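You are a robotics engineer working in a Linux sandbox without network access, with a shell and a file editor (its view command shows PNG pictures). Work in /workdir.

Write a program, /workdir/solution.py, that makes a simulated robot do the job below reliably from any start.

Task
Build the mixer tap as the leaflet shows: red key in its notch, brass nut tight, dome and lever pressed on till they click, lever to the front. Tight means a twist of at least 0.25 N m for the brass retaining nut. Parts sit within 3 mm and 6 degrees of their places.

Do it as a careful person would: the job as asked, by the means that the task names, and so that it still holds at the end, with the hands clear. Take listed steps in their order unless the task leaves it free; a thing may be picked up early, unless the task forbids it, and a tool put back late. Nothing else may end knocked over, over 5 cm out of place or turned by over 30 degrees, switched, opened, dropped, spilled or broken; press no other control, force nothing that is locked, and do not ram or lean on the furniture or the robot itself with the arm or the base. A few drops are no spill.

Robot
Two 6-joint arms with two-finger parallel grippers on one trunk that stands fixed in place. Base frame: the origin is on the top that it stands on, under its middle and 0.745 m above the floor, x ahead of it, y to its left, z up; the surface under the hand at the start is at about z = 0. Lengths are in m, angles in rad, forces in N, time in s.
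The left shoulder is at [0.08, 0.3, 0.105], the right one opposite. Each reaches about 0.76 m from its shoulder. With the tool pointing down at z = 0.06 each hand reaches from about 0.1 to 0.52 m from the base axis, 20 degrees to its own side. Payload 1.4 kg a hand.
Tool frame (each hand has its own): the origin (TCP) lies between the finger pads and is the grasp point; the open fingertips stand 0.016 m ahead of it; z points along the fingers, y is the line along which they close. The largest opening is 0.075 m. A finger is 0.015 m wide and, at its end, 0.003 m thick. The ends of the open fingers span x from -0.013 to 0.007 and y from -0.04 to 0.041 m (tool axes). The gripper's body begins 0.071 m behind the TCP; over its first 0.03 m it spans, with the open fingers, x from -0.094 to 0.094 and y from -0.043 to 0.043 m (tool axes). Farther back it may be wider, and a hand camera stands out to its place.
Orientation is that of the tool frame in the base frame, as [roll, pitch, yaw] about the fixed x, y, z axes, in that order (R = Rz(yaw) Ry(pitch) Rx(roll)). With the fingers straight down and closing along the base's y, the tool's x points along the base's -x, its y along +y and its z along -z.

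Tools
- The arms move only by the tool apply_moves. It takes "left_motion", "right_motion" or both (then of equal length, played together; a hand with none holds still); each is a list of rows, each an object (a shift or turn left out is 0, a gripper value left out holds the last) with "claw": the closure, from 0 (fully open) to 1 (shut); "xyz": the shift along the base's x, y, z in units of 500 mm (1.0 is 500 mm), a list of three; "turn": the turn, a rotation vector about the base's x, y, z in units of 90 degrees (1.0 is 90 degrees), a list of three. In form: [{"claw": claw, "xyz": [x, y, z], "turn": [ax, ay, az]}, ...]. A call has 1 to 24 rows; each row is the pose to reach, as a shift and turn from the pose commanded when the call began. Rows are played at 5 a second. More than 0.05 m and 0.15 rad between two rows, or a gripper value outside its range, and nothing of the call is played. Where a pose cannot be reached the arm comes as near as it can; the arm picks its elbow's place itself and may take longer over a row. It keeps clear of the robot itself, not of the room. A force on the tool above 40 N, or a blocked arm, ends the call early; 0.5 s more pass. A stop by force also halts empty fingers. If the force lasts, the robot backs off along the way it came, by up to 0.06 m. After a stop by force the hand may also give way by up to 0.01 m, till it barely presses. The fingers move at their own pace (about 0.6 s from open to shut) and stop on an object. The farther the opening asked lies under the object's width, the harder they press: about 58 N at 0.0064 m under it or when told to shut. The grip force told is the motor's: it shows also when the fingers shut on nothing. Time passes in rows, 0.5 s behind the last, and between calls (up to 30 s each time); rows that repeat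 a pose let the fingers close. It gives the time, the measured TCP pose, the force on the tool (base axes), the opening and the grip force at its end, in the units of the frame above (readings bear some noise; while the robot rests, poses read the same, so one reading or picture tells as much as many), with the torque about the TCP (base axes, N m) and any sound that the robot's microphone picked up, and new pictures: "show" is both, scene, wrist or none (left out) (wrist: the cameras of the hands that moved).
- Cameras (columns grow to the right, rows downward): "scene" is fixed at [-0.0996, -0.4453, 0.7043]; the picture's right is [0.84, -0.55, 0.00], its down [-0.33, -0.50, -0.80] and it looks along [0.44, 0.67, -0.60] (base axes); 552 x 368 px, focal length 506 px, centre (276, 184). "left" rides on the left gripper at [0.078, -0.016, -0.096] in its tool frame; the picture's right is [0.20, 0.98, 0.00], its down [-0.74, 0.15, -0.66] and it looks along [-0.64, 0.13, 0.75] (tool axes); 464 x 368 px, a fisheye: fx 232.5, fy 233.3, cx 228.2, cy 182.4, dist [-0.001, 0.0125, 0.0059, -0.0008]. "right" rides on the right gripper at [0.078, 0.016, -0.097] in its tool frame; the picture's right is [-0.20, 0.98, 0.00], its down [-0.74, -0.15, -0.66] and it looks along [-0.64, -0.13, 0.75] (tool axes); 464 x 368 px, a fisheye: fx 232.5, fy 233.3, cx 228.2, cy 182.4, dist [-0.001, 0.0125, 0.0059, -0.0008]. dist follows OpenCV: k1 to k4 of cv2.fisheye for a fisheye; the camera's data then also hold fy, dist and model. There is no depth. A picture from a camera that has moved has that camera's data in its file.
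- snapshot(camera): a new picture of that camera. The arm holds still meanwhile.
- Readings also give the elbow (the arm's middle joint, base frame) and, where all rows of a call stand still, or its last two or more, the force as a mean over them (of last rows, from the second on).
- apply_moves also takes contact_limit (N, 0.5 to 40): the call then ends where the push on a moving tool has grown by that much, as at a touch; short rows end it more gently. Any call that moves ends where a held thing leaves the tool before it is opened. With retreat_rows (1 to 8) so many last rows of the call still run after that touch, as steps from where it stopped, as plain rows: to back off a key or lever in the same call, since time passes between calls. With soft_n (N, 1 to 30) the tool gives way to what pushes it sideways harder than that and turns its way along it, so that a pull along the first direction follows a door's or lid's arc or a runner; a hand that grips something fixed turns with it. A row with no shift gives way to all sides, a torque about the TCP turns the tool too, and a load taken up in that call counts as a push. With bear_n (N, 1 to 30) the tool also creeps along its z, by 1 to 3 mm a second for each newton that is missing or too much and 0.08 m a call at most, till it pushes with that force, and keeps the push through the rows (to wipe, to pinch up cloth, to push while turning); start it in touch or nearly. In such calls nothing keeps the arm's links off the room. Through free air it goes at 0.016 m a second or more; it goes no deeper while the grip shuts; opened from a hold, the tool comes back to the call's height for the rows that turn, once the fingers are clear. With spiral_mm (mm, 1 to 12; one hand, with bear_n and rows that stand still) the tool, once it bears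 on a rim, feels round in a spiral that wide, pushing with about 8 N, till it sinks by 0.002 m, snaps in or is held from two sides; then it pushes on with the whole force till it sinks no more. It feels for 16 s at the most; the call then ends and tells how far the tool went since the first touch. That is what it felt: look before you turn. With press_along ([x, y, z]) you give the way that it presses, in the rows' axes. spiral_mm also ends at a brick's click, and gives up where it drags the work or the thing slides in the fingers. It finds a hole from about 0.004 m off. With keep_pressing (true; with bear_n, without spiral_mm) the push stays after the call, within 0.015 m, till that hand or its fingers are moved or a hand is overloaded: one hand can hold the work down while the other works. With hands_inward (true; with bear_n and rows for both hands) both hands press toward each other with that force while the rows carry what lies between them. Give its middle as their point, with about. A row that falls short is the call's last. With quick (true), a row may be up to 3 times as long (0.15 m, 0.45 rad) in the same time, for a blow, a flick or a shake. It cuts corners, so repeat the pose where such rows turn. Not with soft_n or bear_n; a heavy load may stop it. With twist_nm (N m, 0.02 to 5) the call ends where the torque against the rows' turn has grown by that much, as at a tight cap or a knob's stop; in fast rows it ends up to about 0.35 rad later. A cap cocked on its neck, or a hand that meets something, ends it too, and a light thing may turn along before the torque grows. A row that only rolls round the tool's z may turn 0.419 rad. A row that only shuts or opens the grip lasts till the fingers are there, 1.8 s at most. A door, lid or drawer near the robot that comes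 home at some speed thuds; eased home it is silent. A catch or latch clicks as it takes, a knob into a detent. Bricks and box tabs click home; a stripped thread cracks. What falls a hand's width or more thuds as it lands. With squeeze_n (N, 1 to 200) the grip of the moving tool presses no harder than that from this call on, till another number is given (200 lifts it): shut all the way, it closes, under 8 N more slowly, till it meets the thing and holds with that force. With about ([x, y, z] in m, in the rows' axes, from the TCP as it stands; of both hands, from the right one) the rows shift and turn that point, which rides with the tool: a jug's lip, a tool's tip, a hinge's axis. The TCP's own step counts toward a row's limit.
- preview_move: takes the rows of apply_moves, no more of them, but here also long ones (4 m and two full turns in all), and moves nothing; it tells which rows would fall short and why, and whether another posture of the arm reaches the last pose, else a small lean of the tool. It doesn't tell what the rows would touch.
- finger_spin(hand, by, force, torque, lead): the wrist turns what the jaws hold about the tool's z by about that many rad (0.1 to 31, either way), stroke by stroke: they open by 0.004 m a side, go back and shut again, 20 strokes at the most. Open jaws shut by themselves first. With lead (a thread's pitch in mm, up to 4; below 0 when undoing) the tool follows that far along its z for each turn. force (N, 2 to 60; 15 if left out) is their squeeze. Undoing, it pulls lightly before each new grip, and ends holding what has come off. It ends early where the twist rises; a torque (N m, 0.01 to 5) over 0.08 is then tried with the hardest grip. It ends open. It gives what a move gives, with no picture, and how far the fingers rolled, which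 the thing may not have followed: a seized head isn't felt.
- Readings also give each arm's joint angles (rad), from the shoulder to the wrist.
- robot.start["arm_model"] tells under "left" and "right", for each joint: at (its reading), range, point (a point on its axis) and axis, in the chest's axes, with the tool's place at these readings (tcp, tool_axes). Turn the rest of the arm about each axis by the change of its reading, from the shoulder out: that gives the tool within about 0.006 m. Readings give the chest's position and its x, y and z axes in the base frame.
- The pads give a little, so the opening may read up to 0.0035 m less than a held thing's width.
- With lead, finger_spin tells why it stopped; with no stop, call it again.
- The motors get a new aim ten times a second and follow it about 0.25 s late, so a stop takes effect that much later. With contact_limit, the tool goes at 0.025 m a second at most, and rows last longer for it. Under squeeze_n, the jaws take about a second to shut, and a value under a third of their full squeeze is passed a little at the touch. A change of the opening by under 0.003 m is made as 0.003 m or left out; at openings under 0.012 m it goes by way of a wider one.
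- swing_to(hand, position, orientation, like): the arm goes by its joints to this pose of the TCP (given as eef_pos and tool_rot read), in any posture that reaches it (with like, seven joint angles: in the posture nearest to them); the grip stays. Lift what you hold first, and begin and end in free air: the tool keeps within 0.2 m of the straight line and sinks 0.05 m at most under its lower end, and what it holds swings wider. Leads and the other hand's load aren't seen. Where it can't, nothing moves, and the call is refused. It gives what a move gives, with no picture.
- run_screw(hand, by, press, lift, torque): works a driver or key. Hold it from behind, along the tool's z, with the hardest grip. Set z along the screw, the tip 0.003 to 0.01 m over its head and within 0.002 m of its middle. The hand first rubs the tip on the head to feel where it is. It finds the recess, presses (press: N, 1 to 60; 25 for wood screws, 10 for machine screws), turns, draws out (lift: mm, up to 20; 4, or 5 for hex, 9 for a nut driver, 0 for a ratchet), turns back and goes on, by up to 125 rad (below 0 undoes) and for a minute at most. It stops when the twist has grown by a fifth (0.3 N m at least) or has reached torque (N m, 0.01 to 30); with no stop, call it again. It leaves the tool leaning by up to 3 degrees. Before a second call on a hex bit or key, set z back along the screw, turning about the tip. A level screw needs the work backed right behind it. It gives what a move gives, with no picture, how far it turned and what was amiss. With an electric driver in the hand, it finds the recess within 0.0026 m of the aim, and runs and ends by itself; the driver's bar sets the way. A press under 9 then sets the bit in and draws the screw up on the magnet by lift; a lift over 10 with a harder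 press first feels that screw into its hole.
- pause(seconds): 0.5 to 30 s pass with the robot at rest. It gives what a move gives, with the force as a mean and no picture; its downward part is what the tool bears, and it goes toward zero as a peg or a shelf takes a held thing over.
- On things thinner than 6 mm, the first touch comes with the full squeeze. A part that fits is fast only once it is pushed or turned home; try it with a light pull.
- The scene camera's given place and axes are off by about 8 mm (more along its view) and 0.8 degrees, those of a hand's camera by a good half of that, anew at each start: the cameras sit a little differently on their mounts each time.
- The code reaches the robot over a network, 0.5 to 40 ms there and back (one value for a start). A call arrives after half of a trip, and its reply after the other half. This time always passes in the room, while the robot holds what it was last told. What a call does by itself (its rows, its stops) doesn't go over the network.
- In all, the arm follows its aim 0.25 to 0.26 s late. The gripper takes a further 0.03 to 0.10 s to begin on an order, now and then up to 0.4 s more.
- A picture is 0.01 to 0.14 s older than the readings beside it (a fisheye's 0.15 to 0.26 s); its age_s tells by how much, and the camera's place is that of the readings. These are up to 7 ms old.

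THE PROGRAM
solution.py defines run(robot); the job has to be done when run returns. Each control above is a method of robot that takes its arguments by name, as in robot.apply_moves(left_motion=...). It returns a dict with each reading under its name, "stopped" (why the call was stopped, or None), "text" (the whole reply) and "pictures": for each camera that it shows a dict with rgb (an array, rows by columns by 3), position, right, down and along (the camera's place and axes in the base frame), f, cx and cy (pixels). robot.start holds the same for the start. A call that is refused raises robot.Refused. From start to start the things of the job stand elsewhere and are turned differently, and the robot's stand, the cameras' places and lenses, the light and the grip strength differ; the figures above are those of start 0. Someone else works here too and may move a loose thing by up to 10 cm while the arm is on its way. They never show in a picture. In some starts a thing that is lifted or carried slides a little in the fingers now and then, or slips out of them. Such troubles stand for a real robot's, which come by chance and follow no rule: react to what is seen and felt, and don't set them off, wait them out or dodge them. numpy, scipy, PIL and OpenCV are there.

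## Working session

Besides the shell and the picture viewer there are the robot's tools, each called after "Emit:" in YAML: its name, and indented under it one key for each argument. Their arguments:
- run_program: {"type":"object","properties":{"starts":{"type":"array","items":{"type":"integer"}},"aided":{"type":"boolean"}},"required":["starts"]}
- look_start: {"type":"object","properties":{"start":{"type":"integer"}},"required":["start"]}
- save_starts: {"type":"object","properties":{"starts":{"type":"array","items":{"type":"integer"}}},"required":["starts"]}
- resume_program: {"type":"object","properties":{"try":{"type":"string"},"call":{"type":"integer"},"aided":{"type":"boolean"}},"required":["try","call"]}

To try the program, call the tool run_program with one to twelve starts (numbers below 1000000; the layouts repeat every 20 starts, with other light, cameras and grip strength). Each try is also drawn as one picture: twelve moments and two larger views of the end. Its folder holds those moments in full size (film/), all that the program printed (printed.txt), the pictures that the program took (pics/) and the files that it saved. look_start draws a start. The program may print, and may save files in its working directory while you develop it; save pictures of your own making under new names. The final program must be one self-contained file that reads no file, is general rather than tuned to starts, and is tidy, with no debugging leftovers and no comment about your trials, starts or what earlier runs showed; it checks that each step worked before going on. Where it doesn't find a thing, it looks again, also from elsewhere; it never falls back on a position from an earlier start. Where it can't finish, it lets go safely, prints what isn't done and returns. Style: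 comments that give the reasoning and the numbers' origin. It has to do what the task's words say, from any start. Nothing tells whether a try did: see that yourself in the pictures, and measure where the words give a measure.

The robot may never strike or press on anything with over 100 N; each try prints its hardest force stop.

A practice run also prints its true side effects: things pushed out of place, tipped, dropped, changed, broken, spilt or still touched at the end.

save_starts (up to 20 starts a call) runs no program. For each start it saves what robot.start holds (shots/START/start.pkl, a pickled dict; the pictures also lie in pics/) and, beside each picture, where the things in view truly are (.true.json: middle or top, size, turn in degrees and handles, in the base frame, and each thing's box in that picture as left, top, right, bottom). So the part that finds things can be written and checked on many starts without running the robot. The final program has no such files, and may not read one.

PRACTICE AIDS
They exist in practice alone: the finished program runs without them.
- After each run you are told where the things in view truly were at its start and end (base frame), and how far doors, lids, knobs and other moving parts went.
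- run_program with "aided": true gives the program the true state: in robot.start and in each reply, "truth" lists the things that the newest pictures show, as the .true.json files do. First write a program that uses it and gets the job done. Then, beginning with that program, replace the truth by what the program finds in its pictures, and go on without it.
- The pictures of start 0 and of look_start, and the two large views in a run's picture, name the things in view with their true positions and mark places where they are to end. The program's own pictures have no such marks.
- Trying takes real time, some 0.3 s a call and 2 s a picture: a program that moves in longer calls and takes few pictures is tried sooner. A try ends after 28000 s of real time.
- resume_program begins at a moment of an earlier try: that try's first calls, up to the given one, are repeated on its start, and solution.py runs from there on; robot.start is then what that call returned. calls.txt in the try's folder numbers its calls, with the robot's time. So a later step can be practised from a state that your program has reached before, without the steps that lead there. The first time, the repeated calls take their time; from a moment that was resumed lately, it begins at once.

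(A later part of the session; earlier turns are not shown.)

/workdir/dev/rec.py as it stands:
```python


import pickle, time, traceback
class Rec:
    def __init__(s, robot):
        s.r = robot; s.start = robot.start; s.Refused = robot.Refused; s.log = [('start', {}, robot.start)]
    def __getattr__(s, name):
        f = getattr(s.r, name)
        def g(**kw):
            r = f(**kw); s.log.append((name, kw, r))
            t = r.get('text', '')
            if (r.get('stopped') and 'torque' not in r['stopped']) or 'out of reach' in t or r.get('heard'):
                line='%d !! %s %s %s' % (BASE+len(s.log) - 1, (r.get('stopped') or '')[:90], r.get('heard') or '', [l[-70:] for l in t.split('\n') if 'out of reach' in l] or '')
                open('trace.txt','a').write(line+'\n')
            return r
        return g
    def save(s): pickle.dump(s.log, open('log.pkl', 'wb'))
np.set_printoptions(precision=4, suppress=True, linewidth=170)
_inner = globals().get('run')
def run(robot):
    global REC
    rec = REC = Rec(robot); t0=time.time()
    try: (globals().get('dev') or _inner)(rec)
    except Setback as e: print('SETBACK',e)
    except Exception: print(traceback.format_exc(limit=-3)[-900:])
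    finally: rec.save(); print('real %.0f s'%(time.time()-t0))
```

```bash
cd /workdir && wc -l src/*.py dev/*.py && cat build.sh && ls
```

```text
   172 src/10_math.py
   327 src/20_view.py
   106 src/30_parts.py
   185 src/40_calib.py
   207 src/50_rig.py
    85 src/60_survey.py
   375 src/65_find.py
   188 src/70_plan.py
    81 src/75_rescue.py
   148 src/80_steps.py
   621 src/90_job.py
    18 dev/a0.py
     8 dev/a19.py
    12 dev/a7.py
    13 dev/a8.py
     7 dev/a8b.py
     9 dev/adome.py
    14 dev/all.py
    49 dev/ba.py
    54 dev/ba2.py
    41 dev/base.py
    57 dev/bot.py
    24 dev/cam.py
    97 dev/chg.py
    50 dev/d0.py
    61 dev/dims.py
    31 dev/dropdata.py
    30 dev/drops.py
    23 dev/e1.py
    30 dev/e2.py
    27 dev/e3.py
    21 dev/e4.py
    12 dev/ed.py
     9 dev/fake.py
    31 dev/falldata.py
    20 dev/fdome.py
    48 dev/finger.py
     1 dev/full.py
    28 dev/kin.py
    39 dev/lev.py
   113 dev/lib.py
    16 dev/m1.py
    14 dev/m2.py
    16 dev/m3.py
    11 dev/m4.py
    14 dev/mont.py
    26 dev/rec.py
     5 dev/s1.py
    10 dev/score.py
    12 dev/taim.py
    41 dev/taim2.py
    19 dev/taim3.py
    14 dev/tfall.py
    39 dev/theld.py
    13 dev/theld2.py
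    16 dev/theld3.py
    18 dev/tinsp.py
    15 dev/tloc.py
    22 dev/tplan.py
    11 dev/tresc.py
    23 dev/x.py
    22 dev/x1.py
    14 dev/x2.py
    19 dev/x3.py
  3882 total
#!/bin/bash
# build.sh            -> final program (trace/mark lines stripped)
# build.sh NAME       -> sources + recorder + dev/d0.py + dev/NAME.py (may define dev(robot))
cd /workdir
if [ -z "$1" ]; then cat src/*.py | grep -vE '^\s*(trace|mark)\(' > solution.py
else cat src/*.py dev/rec.py dev/d0.py dev/$1.py > solution.py; fi
python3 -m py_compile solution.py && wc -l solution.py
__pycache__
build.sh
dev
pics
runs
shots
solution.py
src
start0
tr.sh
viz
```

```bash
cd /workdir && cat src/90_job.py
```

```text
# ---------------------------------------------------------------- the job

PITCH = 1.5 * MM    # of the nut's thread, which takes four turns
THREAD_START = -4 * MM
TIGHT = 0.55        # N m as read: the 0.25 asked for, the wrist's friction, and a margin
SWIVELS = np.array([90, 50, 25]) * DEG
STRAIGHT = 1.2 * DEG    # at the spout's middle that is under 2 mm


class Job:
    """The steps of the leaflet, each checked before the next."""

    def __init__(self, robot):
        self.rig, self.bench, self.grip = Rig(robot), Bench(), None
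        self.done = []          # the parts that are home and fast
        self.stuck = None       # a part that would not go home, and has to come off again
        self.turned = 0.0       # how far the nut has gone along its thread

    # ------------------------------------------------------------ finding things

    def begin(self):
        """Look round, learn the arms' and cameras' errors from these pictures, and find everything."""
        rig = self.rig
        views = survey(rig, rig.hands, UNKNOWN)
        views += [rig.view_of(hand, rig.robot.start) for hand in rig.hands]
        for hand in rig.hands:
            hand.find_mount([view for view in views if view.hand is hand])
        calibrate(rig.hands, views)
        self.locate(views)
        self.bench.first_views, self.bench.first_places = views, self.bench.others(None)

    def free_hands(self):
        return [hand for hand in self.rig.hands if self.grip is None or self.grip.hand is not hand]

    def obstacles(self):
        """What a free hand has to keep clear of."""
        if self.bench.tap is None:
            return UNKNOWN
        return self.bench.things() + ([] if self.grip is None else [(self.grip.part.shape, self.grip.pose())])

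    def look_at(self, point, views, closely=False):
        """Add a picture of a point from a new side to the views. False if there is none to be had."""
        things, within = (self.obstacles(), 0.25) if closely else (self.obstacles() + UNKNOWN, 0.42)
        view = look_from_elsewhere(self.rig, self.free_hands(), point, views, things, within)
        views += [view] * (view is not None)
        return view is not None

    def locate(self, views):
        """Find the board, the tap and every part that is not done with."""
        bench = self.bench
        self.locate_tap(views)
        # One hand's camera does not show the whole board.
        parts = [part for part in PARTS if part not in self.done and self.grip is None]
        last = {part: bench.forget(part) for part in parts}
        try:
            # What is plainly still in its place comes first, so that nothing else is taken for it.
            unmoved = [part for part in parts if last[part] is not None and Search(bench, views, part).verify(last[part])[0] > PLAIN]
            for part in sorted(parts, key=lambda part: part not in unmoved):
                bench.lost.add(part)
                self.find(part, views, last[part])
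        finally:
            # The hands keep clear of where a lost part was last, but do not reach for it there.
            bench.loose.update({part: last[part] for part in parts
                                if last[part] is not None and part not in bench.loose and part not in bench.fitted})
        # Which way up a dropped part lies shows only from close by.
        for part in parts:
            if part in bench.dropped - bench.lost and part in bench.loose:
                pose = bench.loose[part]
                for _ in range(3):
                    self.look_at((pose @ part.middle)[:3, 3], views, closely=True)
                self.find(part, views, pose if bench.over_tap(pose) else None)

    def locate_tap(self, views):
        bench = self.bench
        best = (None, 0.0) if bench.tap is None else fit_tap(bench, views, bench.tap)
        for _ in range(4):
            if best[1] < PLAIN:
                # Only a clearly better fit shows that the slab has moved.
                found = find_tap(bench, views)
                best = found if found[1] > best[1] + 0.03 else best
            trace("tap", best[0] is not None and gap(np.eye(4), best[0]), best[1])
            point = np.array([0.33, 0, RIM_Z]) if best[0] is None else best[0][:3, 3]
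            if best[1] > PLAIN or not self.look_at(point - 0.05 * UP, views):
                break
        if best[1] < SEEN:
            raise Setback("the tap is nowhere to be seen")
        if self.grip is None:
            bench.board = find_plate(views, BOARD[0], BOARD_Z, np.arange(-10, 10.1, 0.5) * DEG)
        bench.tap = best[0]

    def find(self, part, views, last):
        """Search for a part. Where the views leave a doubt about it, or about the cartridge's key, more are taken."""
        for looks_left in range(4, -1, -1):
            support, pose = Search(self.bench, views, part).best(last)
            red = 1.0
            if part is CARTRIDGE and support > SEEN:
                red, pose = key_direction(views, pose)
                # A fallen one may lie on its key, which does not matter till it stands again.
                red += lean_of(pose) > FALLEN
            trace("find " + part.name, gap(np.eye(4), pose), support, red)
            # Without a lead, any place within reach is worth a look.
            point = (pose @ part.middle)[:3, 3] if support > SEEN else self.rig.rng.uniform((0.2, -0.45, 0), (0.45, 0.45, 0))
            if support > PLAIN and red > 0.35 or not looks_left or not self.look_at(point, views):
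                break
        if support > SEEN and red > 0.1:
            self.bench.note(part, pose)
            self.bench.lost.discard(part)

    # ------------------------------------------------------------ measuring from close by

    def see_loose(self, part, views, doubt):
        bench, guess, pivot = self.bench, self.bench.loose[part], shift()
        tilt = 1.5 * DEG * (part in (SPOUT, CARTRIDGE) or lean_of(guess) > DEG)
        doubts = [doubt, doubt, 0.7 * doubt, tilt, tilt, 2.5 * DEG * part.keyed]
        if part in bench.dropped and lean_of(guess) > DEG:
            doubts, pivot = part.tumbled_doubt(doubt, 3 * DEG), part.middle
        pose, support = fit_shape(views, part.shape, guess, doubts, [(bench.tap_shape(part), bench.tap)], pivot=pivot)
        trace("see " + part.name, gap(guess, pose), support)
        if support < SEEN:
            raise Setback("the %s is not where it was" % part.name)
        bench.loose[part] = pose

    def see_tap(self, view, doubt, hiding=(), but=None):
        bench = self.bench
        pose, support = fit_shape([view], bench.tap_shape(but), bench.tap, [doubt] * 3 + [0.3 * DEG, 0.3 * DEG, 0.5 * DEG], hiding)
        trace("see tap", gap(bench.tap, pose), support)
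        if support < PLAIN:
            raise Setback("the tap is not where it was")
        bench.tap = pose

    def see_on_tap(self, part, view, guess, tilt):
        """A part's pose on the tap near a guess, and how much of it shows there."""
        bench = self.bench
        pose, support = fit_shape([view], part.shape, bench.tap @ guess, [0.5 * MM, 0.5 * MM, 3 * MM, tilt, tilt, 5 * DEG * part.keyed],
                                  [(bench.tap_shape(part), bench.tap)])
        return inverse(bench.tap) @ pose, support

    def inspect(self, part, hand):
        """Measure how a part sits on the tap, from a hand that is over it. Returns its height there."""
        bench, view = self.bench, self.rig.look(hand)
        expected = bench.fitted[part]
        self.see_tap(view, 2 * MM, [(part.shape, bench.tap @ expected)], but=part)
        pose, support = self.see_on_tap(part, view, expected, 0.7 * DEG)
        # Round parts have edges in common at any height, so every other height is tried as well.
        heights = np.arange(part.seat, part.entry + 3 * MM, 6 * MM) - expected[2, 3]
        other = max((self.see_on_tap(part, view, shift(z=height) @ expected, 2.5 * DEG) for height in heights), key=support_of)
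        trace("on tap " + part.name, gap(np.eye(4), pose), support, gap(np.eye(4), other[0]), other[1])
        pose, support = other if other[1] > support + 0.08 else (pose, support)
        if support > SEEN:
            bench.note(part, bench.tap @ pose)
        if support < SEEN or part not in bench.fitted:
            raise Setback("the %s does not sit as it should" % part.name)
        return pose[2, 3]

    # ------------------------------------------------------------ carrying

    def go_to(self, hand, tool):
        """Take a hand and its load to a pose, with the other hand out of the way."""
        retire(self.rig, self.rig.other(hand), self.obstacles())
        load = None if self.grip is None else load_of(self.grip.part, self.grip.held)
        self.rig.travel(hand, hand.joints_to_reach(tool), self.bench.things(), load)

    def check_grip(self, view, goal, lift):
        """Look at the part in the hand. If it has slipped, the hand must still be able to lower it to its goal."""
        grip = self.grip
        if grip.see(view) and np.isinf(reach_costs(grip.hand, goal, inverse(grip.held)[None], lift, grip.part.gape,
                                                   self.bench.things(grip.part))[0]):
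            raise Setback("the %s has slipped too far in the fingers" % grip.part.name)

    def close_on(self, grip):
        """Bring the open jaws down on a loose part, as it shows on the way, and shut them. Returns its pose."""
        rig, loose, hand, part = self.rig, self.bench.loose, grip.hand, grip.part
        views = []
        for doubt, height in ((4 * MM, 0.4 * LIFT), (2 * MM, 0), (1.5 * MM, 0)):
            views.append(rig.look(hand))
            self.see_loose(part, views[-2:], doubt)
            rig.settle(hand, grip.raised(loose[part], height), within=1.2 * MM)
        grip.origin = rig.tool(hand)
        grip.held = inverse(grip.origin) @ loose[part]
        rig.jaws(hand, 0)
        if not grip.holds():
            raise Setback("the jaws shut to %.0f mm on the %s" % (rig.opening(hand) / MM, part.name))
        grip.square()
        self.grip = grip
        return loose.pop(part)

    def take(self, part, move, by_waist=False):
        rig, bench, hand = self.rig, self.bench, move.hand
        grip, lift = Grip(rig, hand, part, inverse(move.grasp), by_waist), lift_for(bench, part)
        if by_waist:
            bench.dropped.add(part)
        rig.jaws(hand, grip.width + GAPE)
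        self.go_to(hand, grip.raised(bench.loose[part], LIFT))
        pose = self.close_on(grip)
        if not by_waist:
            bench.dropped.discard(part)
        rig.glide(hand, grip.raised(pose, lift), step=0.008 if bench.over_tap(pose) else 0.025)
        grip.see(rig.look(hand))

    def hand_over(self):
        """Hold a part out by its waist, and let the other hand take it by its usual place."""
        rig, bench, first = self.rig, self.bench, self.grip
        part = first.part
        move = meeting(rig.hands, first.hand, bench, part, inverse(first.held))
        trace("meet", move.cost)
        if move.hand is None:
            return
        self.go_to(first.hand, first.tool_for(move.place))
        if first.see(rig.look(first.hand)) and np.isinf(sharing_costs(part, inverse(first.held), move.grasp[None])[0]):
            raise Setback("the %s has slipped too far in the fingers" % part.name)
        second = Grip(rig, move.hand, part, inverse(move.grasp))
        ready = second.raised(first.pose(), LIFT)
        rig.jaws(second.hand, part.gape)
        rig.travel(second.hand, second.hand.joints_to_reach(ready), self.obstacles())
        bench.loose[part] = first.pose()
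        try:
            self.close_on(second)
        finally:
            # Whichever hand is not to keep it opens and backs off.
            bench.loose.pop(part, None)
            empty, back = (second, ready) if self.grip is first else (first, rig.tool(first.hand) @ shift(z=-LIFT))
            rig.jaws(empty.hand, empty.width + GAPE)
            rig.glide(empty.hand, back, step=0.012)
            rig.travel(empty.hand, postures(empty.hand)[0], self.obstacles())
        second.see(rig.look(second.hand))

    def let_go(self, rise_by):
        """Open the jaws and draw the hand straight off."""
        grip, self.grip = self.grip, None
        self.rig.jaws(grip.hand, grip.width + GAPE)
        rise(self.rig, grip.hand, rise_by)

    def set_down(self, later=None):
        """Put the part in the hand on the spare place that suits its next move, on the bench as it will be later.

        One that is held by its waist goes back to where it lay.
        """
        rig, bench, grip = self.rig, self.bench, self.grip
        if grip.by_waist:
            self.go_to(grip.hand, shift(z=LIFT) @ grip.origin)
            rig.glide(grip.hand, shift(z=2 * MM) @ grip.origin, step=0.008)
            bench.loose[grip.part] = grip.pose()
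        else:
            place = relay(rig.hands, later or bench, grip.part, [(grip.hand, inverse(grip.held)[None], np.zeros(1))]).place
            if place is None:
                raise Setback("there is no place to put the %s down" % grip.part.name)
            self.go_to(grip.hand, grip.raised(place, LIFT))
            if grip.known:
                self.check_grip(rig.look(grip.hand), place, LIFT)
            rig.settle(grip.hand, grip.raised(place, 0.01), within=1.5 * MM)
            grip.lower(place, -0.012)
            rig.ease(grip.hand)
            bench.loose[grip.part] = grip.centred(place)
        if not grip.known:
            bench.dropped.add(grip.part)
        self.let_go(LIFT)

    def put_on(self, yaw):
        """Bring the part in the hand over the tap, slide it on and press it."""
        rig, bench, grip = self.rig, self.bench, self.grip
        part, hand = grip.part, grip.hand

        def over(height):
            return grip.tool_for(bench.tap @ turn(2, yaw) @ shift(z=part.entry + height))

        self.go_to(hand, over(HOVER))
        for doubt, height in ((3 * MM, 0.012), (1.5 * MM, 0.005), (MM, 0.005)):
            view = rig.look(hand)
            self.check_grip(view, bench.tap @ turn(2, yaw) @ shift(z=part.seat), part.entry - part.seat + HOVER)
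            self.see_tap(view, doubt, [(part.shape, grip.pose())])
            rig.settle(hand, over(height))
        base = grip.slide_in(bench.tap @ turn(2, yaw), (bench.tap_shape(), bench.tap))
        mark("in", self, base)
        rig.clicked = False
        grip.press(base, part.push)
        height = max(grip.height(base), part.seat)
        if height > part.caught + 3 * MM and not rig.clicked:
            raise Setback("the %s sticks, %.0f mm over its seat" % (part.name, (height - part.seat) / MM))
        bench.fitted[part] = seat_of(part, yaw) if part is SPOUT else shift(z=height)
        self.let_go(part.entry + HOVER - height)
        self.inspect(part, hand)

    # ------------------------------------------------------------ working on the tap

    def best_reach(self, costs_of):
        """The hand and the index at which costs_of(hand) is least."""
< truncated lines 289-299 >
...ted[part]
        # The fingertips are meant to touch, so the part counts as lower than it is.
        things = bench.fixtures() + [(placed(part.shape, shift(z=-0.006) @ now), bench.tap)]
        hand, k = self.best_reach(lambda hand: lean_costs() + reach_costs(hand, bench.tap @ now, tools, 0.035, opening, things))
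        rig.jaws(hand, opening)
        grip = Grip(rig, hand, part, inverse(tools[k]))
        self.go_to(hand, bench.tap @ now @ shift(z=0.035) @ tools[k])
        for doubt, lift in ((3 * MM, 0.024), (1.5 * MM, 0.008)):
            self.see_tap(rig.look(hand), doubt)
            rig.settle(hand, bench.tap @ shift(z=now[2, 3] + lift) @ tools[k])
        grip.lower(bench.tap, part.seat - 0.003)
        grip.press(bench.tap, 33)
        rise(rig, hand, 0.035)
        rig.jaws(hand, part.gape)
        return self.inspect(part, hand)

    def screw_down(self):
        """Run the nut down in strokes of the whole hand about the tap's axis, and tighten it."""
        rig, bench = self.rig, self.bench

        def stroke_costs(hand):
            """The cost per turn of strokes, by lean, first heading and number of headings."""
            costs = own_costs(NUT) + reach_costs(hand, bench.tap @ shift(z=NUT.seat), grasps(NUT), 0.04, NUT.gape, bench.things())
            costs = costs.reshape(-1, len(COMPASS))
            worst = np.maximum.accumulate([np.roll(costs, k, 1) for k in range(25)])
            return np.moveaxis((worst + 3) / np.maximum(np.arange(25) - 4, 1e-3)[:, None, None], 0, -1)

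        hand, lean, first, count = self.best_reach(stroke_costs)
        lean, first, span = LEANS[lean * len(COMPASS)], COMPASS[first], COMPASS[count]
        trace("strokes", hand.side, np.degrees([lean, span]))

        def tool(angle, lift=0.0):
            """The tool at the nut, so far into a stroke."""
            height = np.clip(THREAD_START - PITCH * self.turned / (2 * np.pi), NUT.seat, THREAD_START)
            return bench.tap @ fingers_at(height + NUT.tip + lift, first - angle, lean)

        def angle_now():
            now = inverse(bench.tap) @ rig.tool(hand)
            return wrap(first - span / 2 - np.arctan2(-now[0, 1], now[1, 1])) + span / 2

        def swing(angle, lift=0.0, **options):
            angles = np.linspace(angle_now(), angle, int(abs(angle - angle_now()) / 0.13) + 2)[1:]
            return rig.follow(hand, tool(angles, lift), **options)

        def grip_at(angle):
            rig.jaws(hand, NUT.gape)
            swing(angle)
            rig.settle(hand, tool(angle), within=1.5 * MM)
            # With this squeeze the pads slip at about 0.6 N m, which spares the thread.
            if abs(rig.jaws(hand, 0, squeeze=45) - NUT.width) > 3 * MM:
                raise Setback("the jaws shut to %.0f mm on the nut" % (rig.opening(hand) / MM))

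        def tighten():
            """Twist harder and harder. True once the nut stands up to it."""
            start, felt = angle_now(), [0.0]
            while len(felt) < 14 and angle_now() - start < 25 * DEG and felt[-1] < TIGHT:
                rig.bear(hand, tool(angle_now() + DEG), bench.tap[:3, 3], torque=-min(0.15 * len(felt), TIGHT) * UP)
                rig.move(hand, [{}] * 3)
                felt.append(rig.torque(hand)[2])
            trace("twist", np.round(felt, 2), np.degrees(angle_now() - start))
            self.turned += angle_now() - start
            rig.ease(hand)
            return np.sort(felt)[-2:].mean() > TIGHT - 0.1 or max(felt) >= TIGHT

        rig.jaws(hand, NUT.gape)
        self.go_to(hand, tool(span / 2, 0.04))
        for doubt, lift in ((3 * MM, 0.015), (1.5 * MM, 0)):
            self.see_tap(rig.look(hand), doubt)
            rig.settle(hand, tool(span / 2, lift), within=1.5 * MM)
        tight, most = False, self.turned + 6 * 2 * np.pi
        while not tight and self.turned < most:
            grip_at(0)
            try:
                free = swing(span, -MM, twist_nm=0.3)
            finally:
                self.turned += angle_now()
            trace("stroke", np.degrees(self.turned), rig.force(hand), rig.torque(hand))
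            if not free or self.turned > 4.3 * 2 * np.pi:
                grip_at(span / 3)
                tight = tighten()
        # Tight long before the thread's end means that it is cocked: back it off again.
        cocked = tight and self.turned < 3 * 2 * np.pi
        while cocked and self.turned > -span / 2:
            grip_at(span)
            swing(0)
            self.turned -= span
        rig.jaws(hand, NUT.gape)
        swing(span / 2)
        rise(rig, hand, 0.04)
        if cocked or not tight:
            self.turned, self.stuck = 0.0, NUT
            raise Setback("the nut binds on its thread" if cocked else "the nut turns without getting tight")
        bench.fitted[NUT] = seat_of(NUT)
        if self.inspect(NUT, hand) > NUT.seat + 3 * MM:
            raise Setback("the nut is tight, but not down")

    def swivel(self, goal=0.0):
        """Measure the spout's yaw from above its tube, and lead it round till that is the goal."""
        rig, bench = self.rig, self.bench
        for _ in range(6):
            yaw = yaw_of(bench.fitted[SPOUT])
            # Shorter ways cost more, but may be easier to reach.
            ends = yaw + np.clip(wrap(goal - yaw), -SWIVELS, SWIVELS)
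            hand, way, k = self.best_reach(lambda hand: [
                swivel_costs(hand, bench, np.linspace(yaw, end, 4)) + 4 * abs(wrap(goal - end)) for end in ends])
            end = ends[way]

            def tool(angle, lift=0.0):
                return bench.tap @ shift(z=SPOUT.seat + lift) @ turn(2, angle) @ tube_grasps()[0][k]

            rig.jaws(hand, TUBE_GAPE)
            self.go_to(hand, tool(yaw, LIFT))
            yaw = self.spout_yaw(hand)
            if abs(wrap(goal - yaw)) > STRAIGHT:
                rig.glide(hand, tool(yaw, LIFT / 2))
                rig.settle(hand, tool(yaw), within=2 * MM)
                # A light grip centres the tube and lets it slide.
                rig.jaws(hand, 0, squeeze=8)
                rig.follow(hand, tool(yaw + np.linspace(0, wrap(end - yaw), int(abs(wrap(end - yaw)) / 0.06) + 2)[1:]))
                rig.settle(hand, tool(end), within=MM)
                bench.fitted[SPOUT] = seat_of(SPOUT, end)
                rig.jaws(hand, TUBE_GAPE)
                rise(rig, hand, LIFT)
                yaw = self.spout_yaw(hand)
            if abs(wrap(goal - yaw)) < 1.5 * STRAIGHT:
                return
        raise Setback("the spout does not stay where it is turned to")

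    def spout_yaw(self, hand):
        """Measure the fitted spout's yaw; it may have swung far from where it was."""
        bench, view = self.bench, self.rig.look(hand)
        self.see_tap(view, 2 * MM, [(SPOUT.shape, bench.tap @ bench.fitted[SPOUT])], but=SPOUT)
        pose, support = fit_spout(bench, [view])
        trace("spout yaw", np.degrees(yaw_of(pose)), support)
        if support < SEEN:
            raise Setback("the spout does not show where it was")
        bench.fitted[SPOUT] = pose
        return yaw_of(pose)

    # ------------------------------------------------------------ the leaflet's steps

    def make_room(self):
        """Move aside the parts that could hardly be taken once the spout's tube hangs over them."""
        hands, bench = self.rig.hands, self.bench
        later = bench.with_spout(0.0)
        for part in PARTS[1:]:
            if self.grip is None and part not in bench.lost:
                picks = pick_costs(hands, bench, part)
                if pick_costs(hands, later, part).min() > picks.min() + 4:
                    move = relay(hands, later, part, best_few(hands, grasps(part), picks))
                    trace("plan", part.name, "aside", move.cost)
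                    if move.hand is not None:
                        self.take(part, move)
            if self.grip is not None:
                self.set_down(later)

    def clear_way_to(self, part):
        """Swivel the spout aside if a part that is wanted has got under its tube all the same."""
        bench, now = self.bench, yaw_of(self.bench.fitted[SPOUT])
        turns = np.array([0, -40, 40, -80, 80]) * DEG
        costs = [access_cost(self.rig.hands, bench.with_spout(now + angle), part) for angle in turns]
        best = np.argmin(costs + (turns != 0) * (8 + np.abs(turns) + swivel_room(bench, now, now + turns)))
        if best:
            self.swivel(now + turns[best])

    def pick_up(self, part, detour):
        """Take a loose part. True if that is with the grasp that is to put it on the tap."""
        hands, bench = self.rig.hands, self.bench
        if part in bench.lost:
            raise Setback("the %s cannot be made out" % part.name)
        if part is not SPOUT:
            self.clear_way_to(part)
        fallen = has_fallen(hands, bench, part)
        move = plan_rescue(hands, bench, part) if fallen else plan(hands, bench, part, detour)
        trace("plan", part.name, move.hand.side, move.cost, np.degrees(np.arccos(-move.grasp[2, 2])), move.place is None, fallen)
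        self.take(part, move, by_waist=fallen)
        return move.place is None

    def fetch(self, part):
        """Get a part into a hand that can put it on the tap. Returns its yaw there."""
        bench = self.bench
        for detour in (4, 8, 30, 30, 30):
            direct = self.grip is not None or self.pick_up(part, detour)
            # After two setbacks with one grip, a fresh one is taken.
            sound = self.grip.known and self.grip.setbacks < 2
            if sound and self.grip.by_waist:
                mark("waist", self)
                self.hand_over()
            elif sound and direct and part not in bench.dropped:
                costs, yaws = fitting_costs(self.grip.hand, bench, part, turn(2, COMPASS) @ inverse(self.grip.held))
                if np.isfinite(costs[0]):
                    return yaws[0]
            self.set_down()
            if part in bench.dropped:
                self.look_again()
        raise Setback("no hand can bring the %s to the tap" % part.name)

    def make_fast(self, part):
        """Get a part that is on the tap home. The spout's own weight does that."""
        rig = self.rig
        if part is NUT:
            return self.screw_down()
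        if part is CARTRIDGE:
            home = part.seat + 2.5 * MM
            fast = self.bench.fitted[part][2, 3] < home or self.press_from_above(part) < home
        elif part is not SPOUT and not rig.clicked:
            self.press_from_above(part)
            fast = rig.clicked
        else:
            fast = True
        if not fast:
            self.stuck = part
            raise Setback("the %s does not go home" % part.name)

    def fit(self, part):
        """Get a part from where it is onto its seat, and make it fast."""
        bench = self.bench
        if part in self.done:
            return
        if self.stuck is part and part in bench.fitted:
            bench.loose[part] = bench.forget(part)
        if part not in bench.fitted:
            yaw = self.fetch(part)
            self.stuck = None
            mark("taken", self, yaw)
            self.put_on(yaw)
        self.make_fast(part)
        self.book(part)

    def book(self, part):
        """Count a part as done."""
        if part is not SPOUT:
            self.bench.forget(part)
            self.bench.fitted[part] = seat_of(part)
        self.done.append(part)
        self.rig.clicked, self.grip, self.stuck = False, None, None

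    def turn_to_front(self):
        if abs(yaw_of(self.bench.fitted[SPOUT])) > 3 * DEG:
            self.swivel()

    def stand_clear(self):
        for hand in self.free_hands():
            retire(self.rig, hand, self.obstacles())

    # ------------------------------------------------------------ after a setback

    def draw_back(self):
        """Take the load off the arms and raise them, with the part if a hand still has it."""
        rig, bench, grip = self.rig, self.bench, self.grip
        # Whatever went wrong after a click, that part is home.
        if rig.clicked and NUT in self.done and LEVER not in self.done:
            self.book(PARTS[len(self.done)])
        elif grip is not None and not grip.holds():
            bench.loose[grip.part], self.grip = grip.pose(), None
            bench.dropped.add(grip.part)
        for hand in rig.hands:
            rig.ease(hand)
            if hand not in self.free_hands():
                above = bench.tap[2, 3] + grip.part.entry + HOVER - grip.pose()[2, 3]
                grip.setbacks += 1
                rise(rig, hand, max(above, 0.005), step=0.006)
            elif rig.tool(hand)[2, 3] < 0.215:
                if rig.opening(hand) > 5 * MM:
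                    rig.jaws(hand, rig.opening(hand) + 0.015)
                rise(rig, hand, 0.215 - rig.tool(hand)[2, 3])

    def look_again(self):
        """Find everything anew that is not in a hand."""
        rig, bench = self.rig, self.bench
        if bench.tap is None:
            return self.begin()
        views = [] if self.grip is None else [rig.look(self.grip.hand)]
        views += survey(rig, self.free_hands(), self.obstacles() + UNKNOWN)
        self.locate(views)
        if SPOUT in self.done:
            pose, support = fit_spout(bench, best_views(views, bench.tap[:3, 3])[:3])
            if support > SEEN:
                bench.fitted[SPOUT] = pose

    def insist(self, step, *what):
        """Do a step, and after a setback look again and try anew."""
        for tries_left in range(TRIES - 1, -1, -1):
            try:
                if tries_left < TRIES - 1:
                    self.draw_back()
                    self.look_again()
                return step(*what)
            except MISHAPS as why:
                print("Setback: %s" % why)
                trace("setback", why)
                if not tries_left:
                    raise

    def give_up(self):
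        """Put down what is held and take the hands away, as far as that can be done."""
        for step in (self.draw_back, lambda: self.grip and self.set_down(), self.stand_clear):
            try:
                step()
            except MISHAPS as why:
                print("While giving up: %s" % why)


TRIES = 8


def run(robot):
    job = Job(robot)
    try:
        job.insist(lambda: job.bench.tap is not None or job.begin())
        job.insist(job.make_room)
        for part in PARTS:
            job.insist(job.fit, part)
            mark("fitted", job, part)
            if part is SPOUT:
                job.insist(job.turn_to_front)
        # The work on the tap may have nudged the spout.
        job.insist(job.swivel)
        job.insist(job.stand_clear)
        print("The tap is built.")
    except MISHAPS:
        job.give_up()
        print("Not done: %s." % (", ".join(part.name for part in PARTS if part not in job.done) or "turning the spout to the front"))
```

```bash
cd /workdir && sed -n 280,302p src/90_job.py && cat src/80_steps.py src/75_rescue.py
```

```text
            raise Setback("the %s sticks, %.0f mm over its seat" % (part.name, (height - part.seat) / MM))
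        bench.fitted[part] = seat_of(part, yaw) if part is SPOUT else shift(z=height)
        self.let_go(part.entry + HOVER - height)
        self.inspect(part, hand)

    # ------------------------------------------------------------ working on the tap

    def best_reach(self, costs_of):
        """The hand and the index at which costs_of(hand) is least."""
        costs = np.array([costs_of(hand) for hand in self.rig.hands])
        side, *index = np.unravel_index(costs.argmin(), costs.shape)
        if not np.isfinite(costs.min()):
            raise Setback("no hand can get at the tap")
        return (self.rig.hands[side], *index)

    def press_from_above(self, part):
        """Press a part home with the fingertips, which cannot slide off as the pads may."""
        rig, bench = self.rig, self.bench
        opening, height = part.crown
        tools, now = fingers_at(height, HEADINGS, LEANS), bench.fitted[part]
        # The fingertips are meant to touch, so the part counts as lower than it is.
        things = bench.fixtures() + [(placed(part.shape, shift(z=-0.006) @ now), bench.tap)]
        hand, k = self.best_reach(lambda hand: lean_costs() + reach_costs(hand, bench.tap @ now, tools, 0.035, opening, things))


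# ---------------------------------------------------------------- a part in the hand

STEP = 3 * MM       # of a descent; two steps that make no way load the soft arm with about 3 N


class Grip:
    """A part in a hand, by its usual place or by its waist; held is its pose in the tool's axes."""

    def __init__(self, rig, hand, part, held, by_waist=False):
        self.rig, self.hand, self.part, self.held, self.by_waist = rig, hand, part, held, by_waist
        self.axis, self.width = (part.waist, part.waist_width) if by_waist else (shift(), part.width)
        self.known = True       # whether the last look bore out that pose
        self.setbacks = 0
        self.origin = None      # the tool's pose when the jaws shut

    def pose(self):
        return self.rig.tool(self.hand) @ self.held

    def height(self, base):
        return (inverse(base) @ self.pose())[2, 3]

    def tool_for(self, pose):
        return pose @ inverse(self.held)

    def raised(self, pose, height):
        """The tool's pose at a height over its grip on the part in this pose."""
        return self.tool_for(shift(z=height) @ pose if self.by_waist else pose @ shift(z=height))

    def holds(self):
        # The cartridge's stem is 13 mm across its corners.
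        return -3 * MM < self.rig.opening(self.hand) - self.width < (4.5 if self.part is CARTRIDGE else 3) * MM

    def heading(self):
        """The way the fingers point about the axis of the place that they hold."""
        own = self.held @ self.axis
        return np.arctan2(-own[1, 0], own[1, 1])

    def square(self):
        """Allow for the jaws, which centre and square the part as they shut."""
        own = self.held @ self.axis
        self.held = moved(own, np.r_[0, -own[1, 3], 0, np.cross(own[:3, 2], unit(own[:3, 2] * [1, 0, 1]))]) @ inverse(self.axis)
        if self.part is CARTRIDGE and not self.by_waist:
            self.held = self.held @ turn(2, wrap(4 * self.heading()) / 4)

    def see(self, view, hiding=()):
        """Measure how the part lies in the fingers. True if it has slid or pivoted markedly since the last look."""
        part, before = self.part, self.held
        if not self.holds():
            raise Setback("the %s is not between the fingers" % part.name)
        # The pads fix it across the jaws. It can slide between them, and pivot about the line through them.
        # Only the spout is heavy enough to turn in other ways, and long enough for one view to show that.
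        pivot = self.axis @ shift(z=carry(inverse(before @ self.axis), PAD)[2]) @ turn(2, self.heading())
        roll, spin = {SPOUT: (1, 2), LEVER: (0.4, 0.4)}.get(part, (0.3, 0))
        doubt = [1.5 * MM, 0.3 * MM, 1.5 * MM, roll * DEG, 5 * DEG, spin * DEG * (1 + self.by_waist)]

        def fit(guess):
            return fit_shape([view], part.shape, guess, doubt, hiding, lambda view: view.tool, pivot)

        held, support = fit(before)
        if support < 0.5:
            # Among so many guesses one fits by chance, so it must fit clearly better to be believed.
            slipped = max(map(fit, self.slips()), key=support_of)
            held, support = slipped if slipped[1] > max(support + 0.12, PLAIN + 0.03) else (held, support)
        trace("held", gap(before @ pivot, held @ pivot), support)
        self.known = support > SEEN
        if not self.known:
            raise Setback("the %s has slipped in the fingers" % part.name)
        self.held, change = held, gap(before @ pivot, held @ pivot)
        return length(change[:3]) > 3 * MM or length(change[3:]) > 3.5 * DEG

    def slips(self):
        """Poses that the part may have slipped to: pivoted about the pads, and lower."""
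        pivots = shift(*PAD) @ turn(1, np.arange(-40, 41, 10) * DEG) @ shift(*-PAD)
        lower = pose_of(np.outer([0, -7 * MM], self.rig.tool(self.hand)[2, :3]))
        return (lower @ pivots[:, None] @ self.held).reshape(-1, 4, 4)

    def lower(self, base, until):
        """Go down a pose's z axis to a height. False if the part comes to rest before."""
        stalls = 0
        while self.height(base) > until:
            before = self.height(base)
            self.rig.glide(self.hand, self.tool_for(base @ shift(z=before - STEP)))
            stalls = stalls + 1 if before - self.height(base) < STEP / 4 else 0
            trace("lower", gap(np.eye(4), inverse(base) @ self.pose()), self.rig.force(self.hand))
            if stalls == 2:
                return False
        return True

    def centred(self, base, play=0.0):
        """The base, shifted sideways till it lies within some play of the part."""
        off = (inverse(base) @ self.pose())[:2, 3]
        return base @ shift(*off * max(0, 1 - play / (length(off) + 1e-9)))

    def feel_about(self, base):
        """Dab the part on the edge that it hangs on, at the likeliest spots first. True when it drops in.

        Sliding it would not do: the arm is too soft to overcome the friction.
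        """
        ledge = self.height(base)
        spots = np.stack(np.meshgrid(*[np.arange(-5, 5.1, 0.25) * MM] * 2), -1).reshape(-1, 2)
        # The camera judges worst along its line of sight.
        chance = np.exp(-0.5 * ((spots @ turn(2, self.heading())[:2, :2] / [2 * MM, 1.2 * MM]) ** 2).sum(1))
        for _ in range(40):
            here = (inverse(base) @ self.pose())[:3, 3]
            chance *= 1 - 0.7 * np.exp(-0.5 * (length(spots - here[:2]) / (0.7 * MM)) ** 2)
            spot = np.r_[spots[chance.argmax()], here[2]]
            # The lift also takes up what the command lies below the part.
            way = np.array([here, spot, spot, spot, spot]) + np.outer([3, 3, 3, 1.2, 0], STEP * UP)
            self.rig.follow(self.hand, self.tool_for(base @ pose_of(way)))
            trace("dab", gap(np.eye(4), inverse(base) @ self.pose()), self.rig.force(self.hand), spot[:2] / MM)
            if self.height(base) < ledge - 2 * MM:
                return True
        return False

    def slide_in(self, base, tap):
        """Lower the part till it is past every edge of the tap; returns where its way turned out to be."""
        for _ in range(4):
            if self.lower(base, self.part.snug):
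                return base
            if self.see(self.rig.look(self.hand), [tap]):
                raise Setback("the %s has slipped in the fingers on its way down" % self.part.name)
            if not self.feel_about(base):
                break
            base = self.centred(base)
        raise Setback("the %s hangs on an edge, %.0f mm over its seat"
                      % (self.part.name, (self.height(base) - self.part.seat) / MM))

    def press(self, base, most):
        """Push with a growing force till the part clicks, or goes no farther under the most force (N)."""
        rig, force, stalls, step = self.rig, 0.0, 0, MM
        # The pads slide at about 25 N, so the hand may go on when the part does not.
        while stalls < 3 and not rig.clicked and self.height(base) > self.part.seat - 5 * MM:
            before = self.height(base)
            goal = self.centred(base, MM) @ shift(z=before - step)
            # At about 30 N the command is so far ahead that the robot takes the arm for blocked.
            free = rig.bear(self.hand, self.tool_for(goal), self.pose()[:3, 3], force=-force * base[:3, 2])
            trace("press", gap(np.eye(4), inverse(base) @ self.pose()), rig.force(self.hand), force)
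            if not free:
                break
            if rig.force(self.hand) @ base[:3, 2] >= most or force >= most:
                stalls, step = stalls + (before - self.height(base) < MM), 0
            elif before - self.height(base) < MM:
                force, step = force + 2.5, MM
            else:
                step = 2 * MM
        rig.ease(self.hand)


# ---------------------------------------------------------------- parts that have fallen over
# One hand takes such a part as it lies and holds it out, and the other takes it over the right way up.

def balls_at(tools, opening):
    """Centres of the balls that cover a hand at tool poses, and their radii."""
    balls = hand_balls(opening)
    return carry(tools, balls[:, :3]), balls[:, 3]


@functools.lru_cache(None)
def waist_grasps(part):
    """Tool poses in a part's axes that take its waist from any side, with all else of it clear."""
    headings, leans = (grid.ravel() for grid in np.meshgrid(COMPASS[::2], np.arange(-175, 180, 10) * DEG))
    tools = part.waist @ leaning(headings, leans) @ shift(*-PAD)
    room = np.min([clearance([(part.shape, shift())], *balls_at(tools @ shift(z=-back), part.waist_width + more))
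                   for back, more in ((0, 0.6 * GAPE), (0, GAPE), (0.015, GAPE), (0.03, GAPE))], 0)
    return tools[room > 2 * MM]


def sharing_costs(part, first, tools):
    """The cost of usual grasps while the other hand holds the waist; first is that hand's pose in the part's axes."""
    # The second hand comes down with open jaws and shuts; then the first opens and backs off.
    stages = [(0, 0, lift, GAPE) for lift in (0.03, 0.015, 0)] + [(back, GAPE, 0, 0) for back in (0, 0.015, 0.03)]
    room = np.inf
    for back, more, lift, gape in stages:
        own, own_radii = balls_at(first @ shift(z=-back), part.waist_width + more)
        other, radii = balls_at(shift(z=lift) @ tools, part.width + gape)
        room = np.minimum(room, (length(other[:, :, None] - own) - radii[:, None] - own_radii).min((1, 2)))
    return tightness(room / 2)


def meeting(hands, giver, bench, part, first):
    """Where a hand with this grasp best holds a part out, and how the other takes it: a Move."""
    taker, costs = hands[giver is hands[0]], own_costs(part) + sharing_costs(part, first, grasps(part))
    rng = np.random.default_rng(0)
    poses = pose_of(rng.uniform((0.22, -0.12, 0.2), (0.4, 0.12, 0.34), (6000, 3)), Rotation.random(6000, rng).as_matrix())
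    giving = strain(giver, poses @ first, poses @ first @ shift(z=-LIFT))
    poses, giving = poses[np.isfinite(giving)], giving[np.isfinite(giving)]
    for _, tools, costs in best_few([taker], grasps(part), [costs]):
        total = giving[:, None] + costs + strain(taker, poses[:, None] @ tools, poses[:, None] @ shift(z=LIFT) @ tools)
        for i, k in zip(*np.unravel_index(np.argsort(total, None)[:300], total.shape)):
            arms = [arm_balls(giver, giver.joints_to_reach(poses[i] @ first), part.waist_width, load_of(part, inverse(first))),
                    arm_balls(taker, taker.joints_to_reach(poses[i] @ tools[k]), part.gape)]
            if np.isfinite(total[i, k]) and min(clearance(bench.things(part), *arm) for arm in arms) > 0.025:
                return Move(total[i, k], taker, tools[k], poses[i])
    return NO_MOVE


def waist_costs(hands, bench, part):
    """For each hand and waist grasp, the cost of taking a loose part as it lies."""
    level = pose_of(bench.loose[part][:3, 3])
    tools = inverse(level) @ bench.loose[part] @ waist_grasps(part)
    # The camera sees best at the usual lean, and the jaws should close level.
    awkward = (length(tools[:, 2, :3] - leaning(0, 16 * DEG)[2, :3]) / 0.3) ** 2
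    return awkward + [reach_costs(hand, level, tools, lift_for(bench, part), part.waist_width + GAPE, bench.things(), BRUSHING)
                      for hand in hands]


def has_fallen(hands, bench, part):
    return lean_of(bench.loose[part]) > FALLEN or np.isinf(pick_costs(hands, bench, part).min())


def access_cost(hands, bench, part):
    """The least cost of getting hold of a loose part in any way."""
    return 10 + waist_costs(hands, bench, part).min() if has_fallen(hands, bench, part) else pick_costs(hands, bench, part).min()


def plan_rescue(hands, bench, part):
    """The best way to take a fallen part such that the other hand can take it over."""
    picks = [Move(cost, hand, tool, None) for hand, tools, costs in best_few(hands, waist_grasps(part), waist_costs(hands, bench, part))
             for tool, cost in zip(tools, costs)]
    best = NO_MOVE
    for pick in sorted(picks, key=lambda pick: pick.cost):
        if pick.cost < best.cost - 4:
            total = pick.cost + meeting(hands, pick.hand, bench, part, pick.grasp).cost
            best = pick._replace(cost=total) if total < best.cost else best
    if best.hand is None:
        raise Setback("no hand can get at the %s where it lies" % part.name)
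    return best
```

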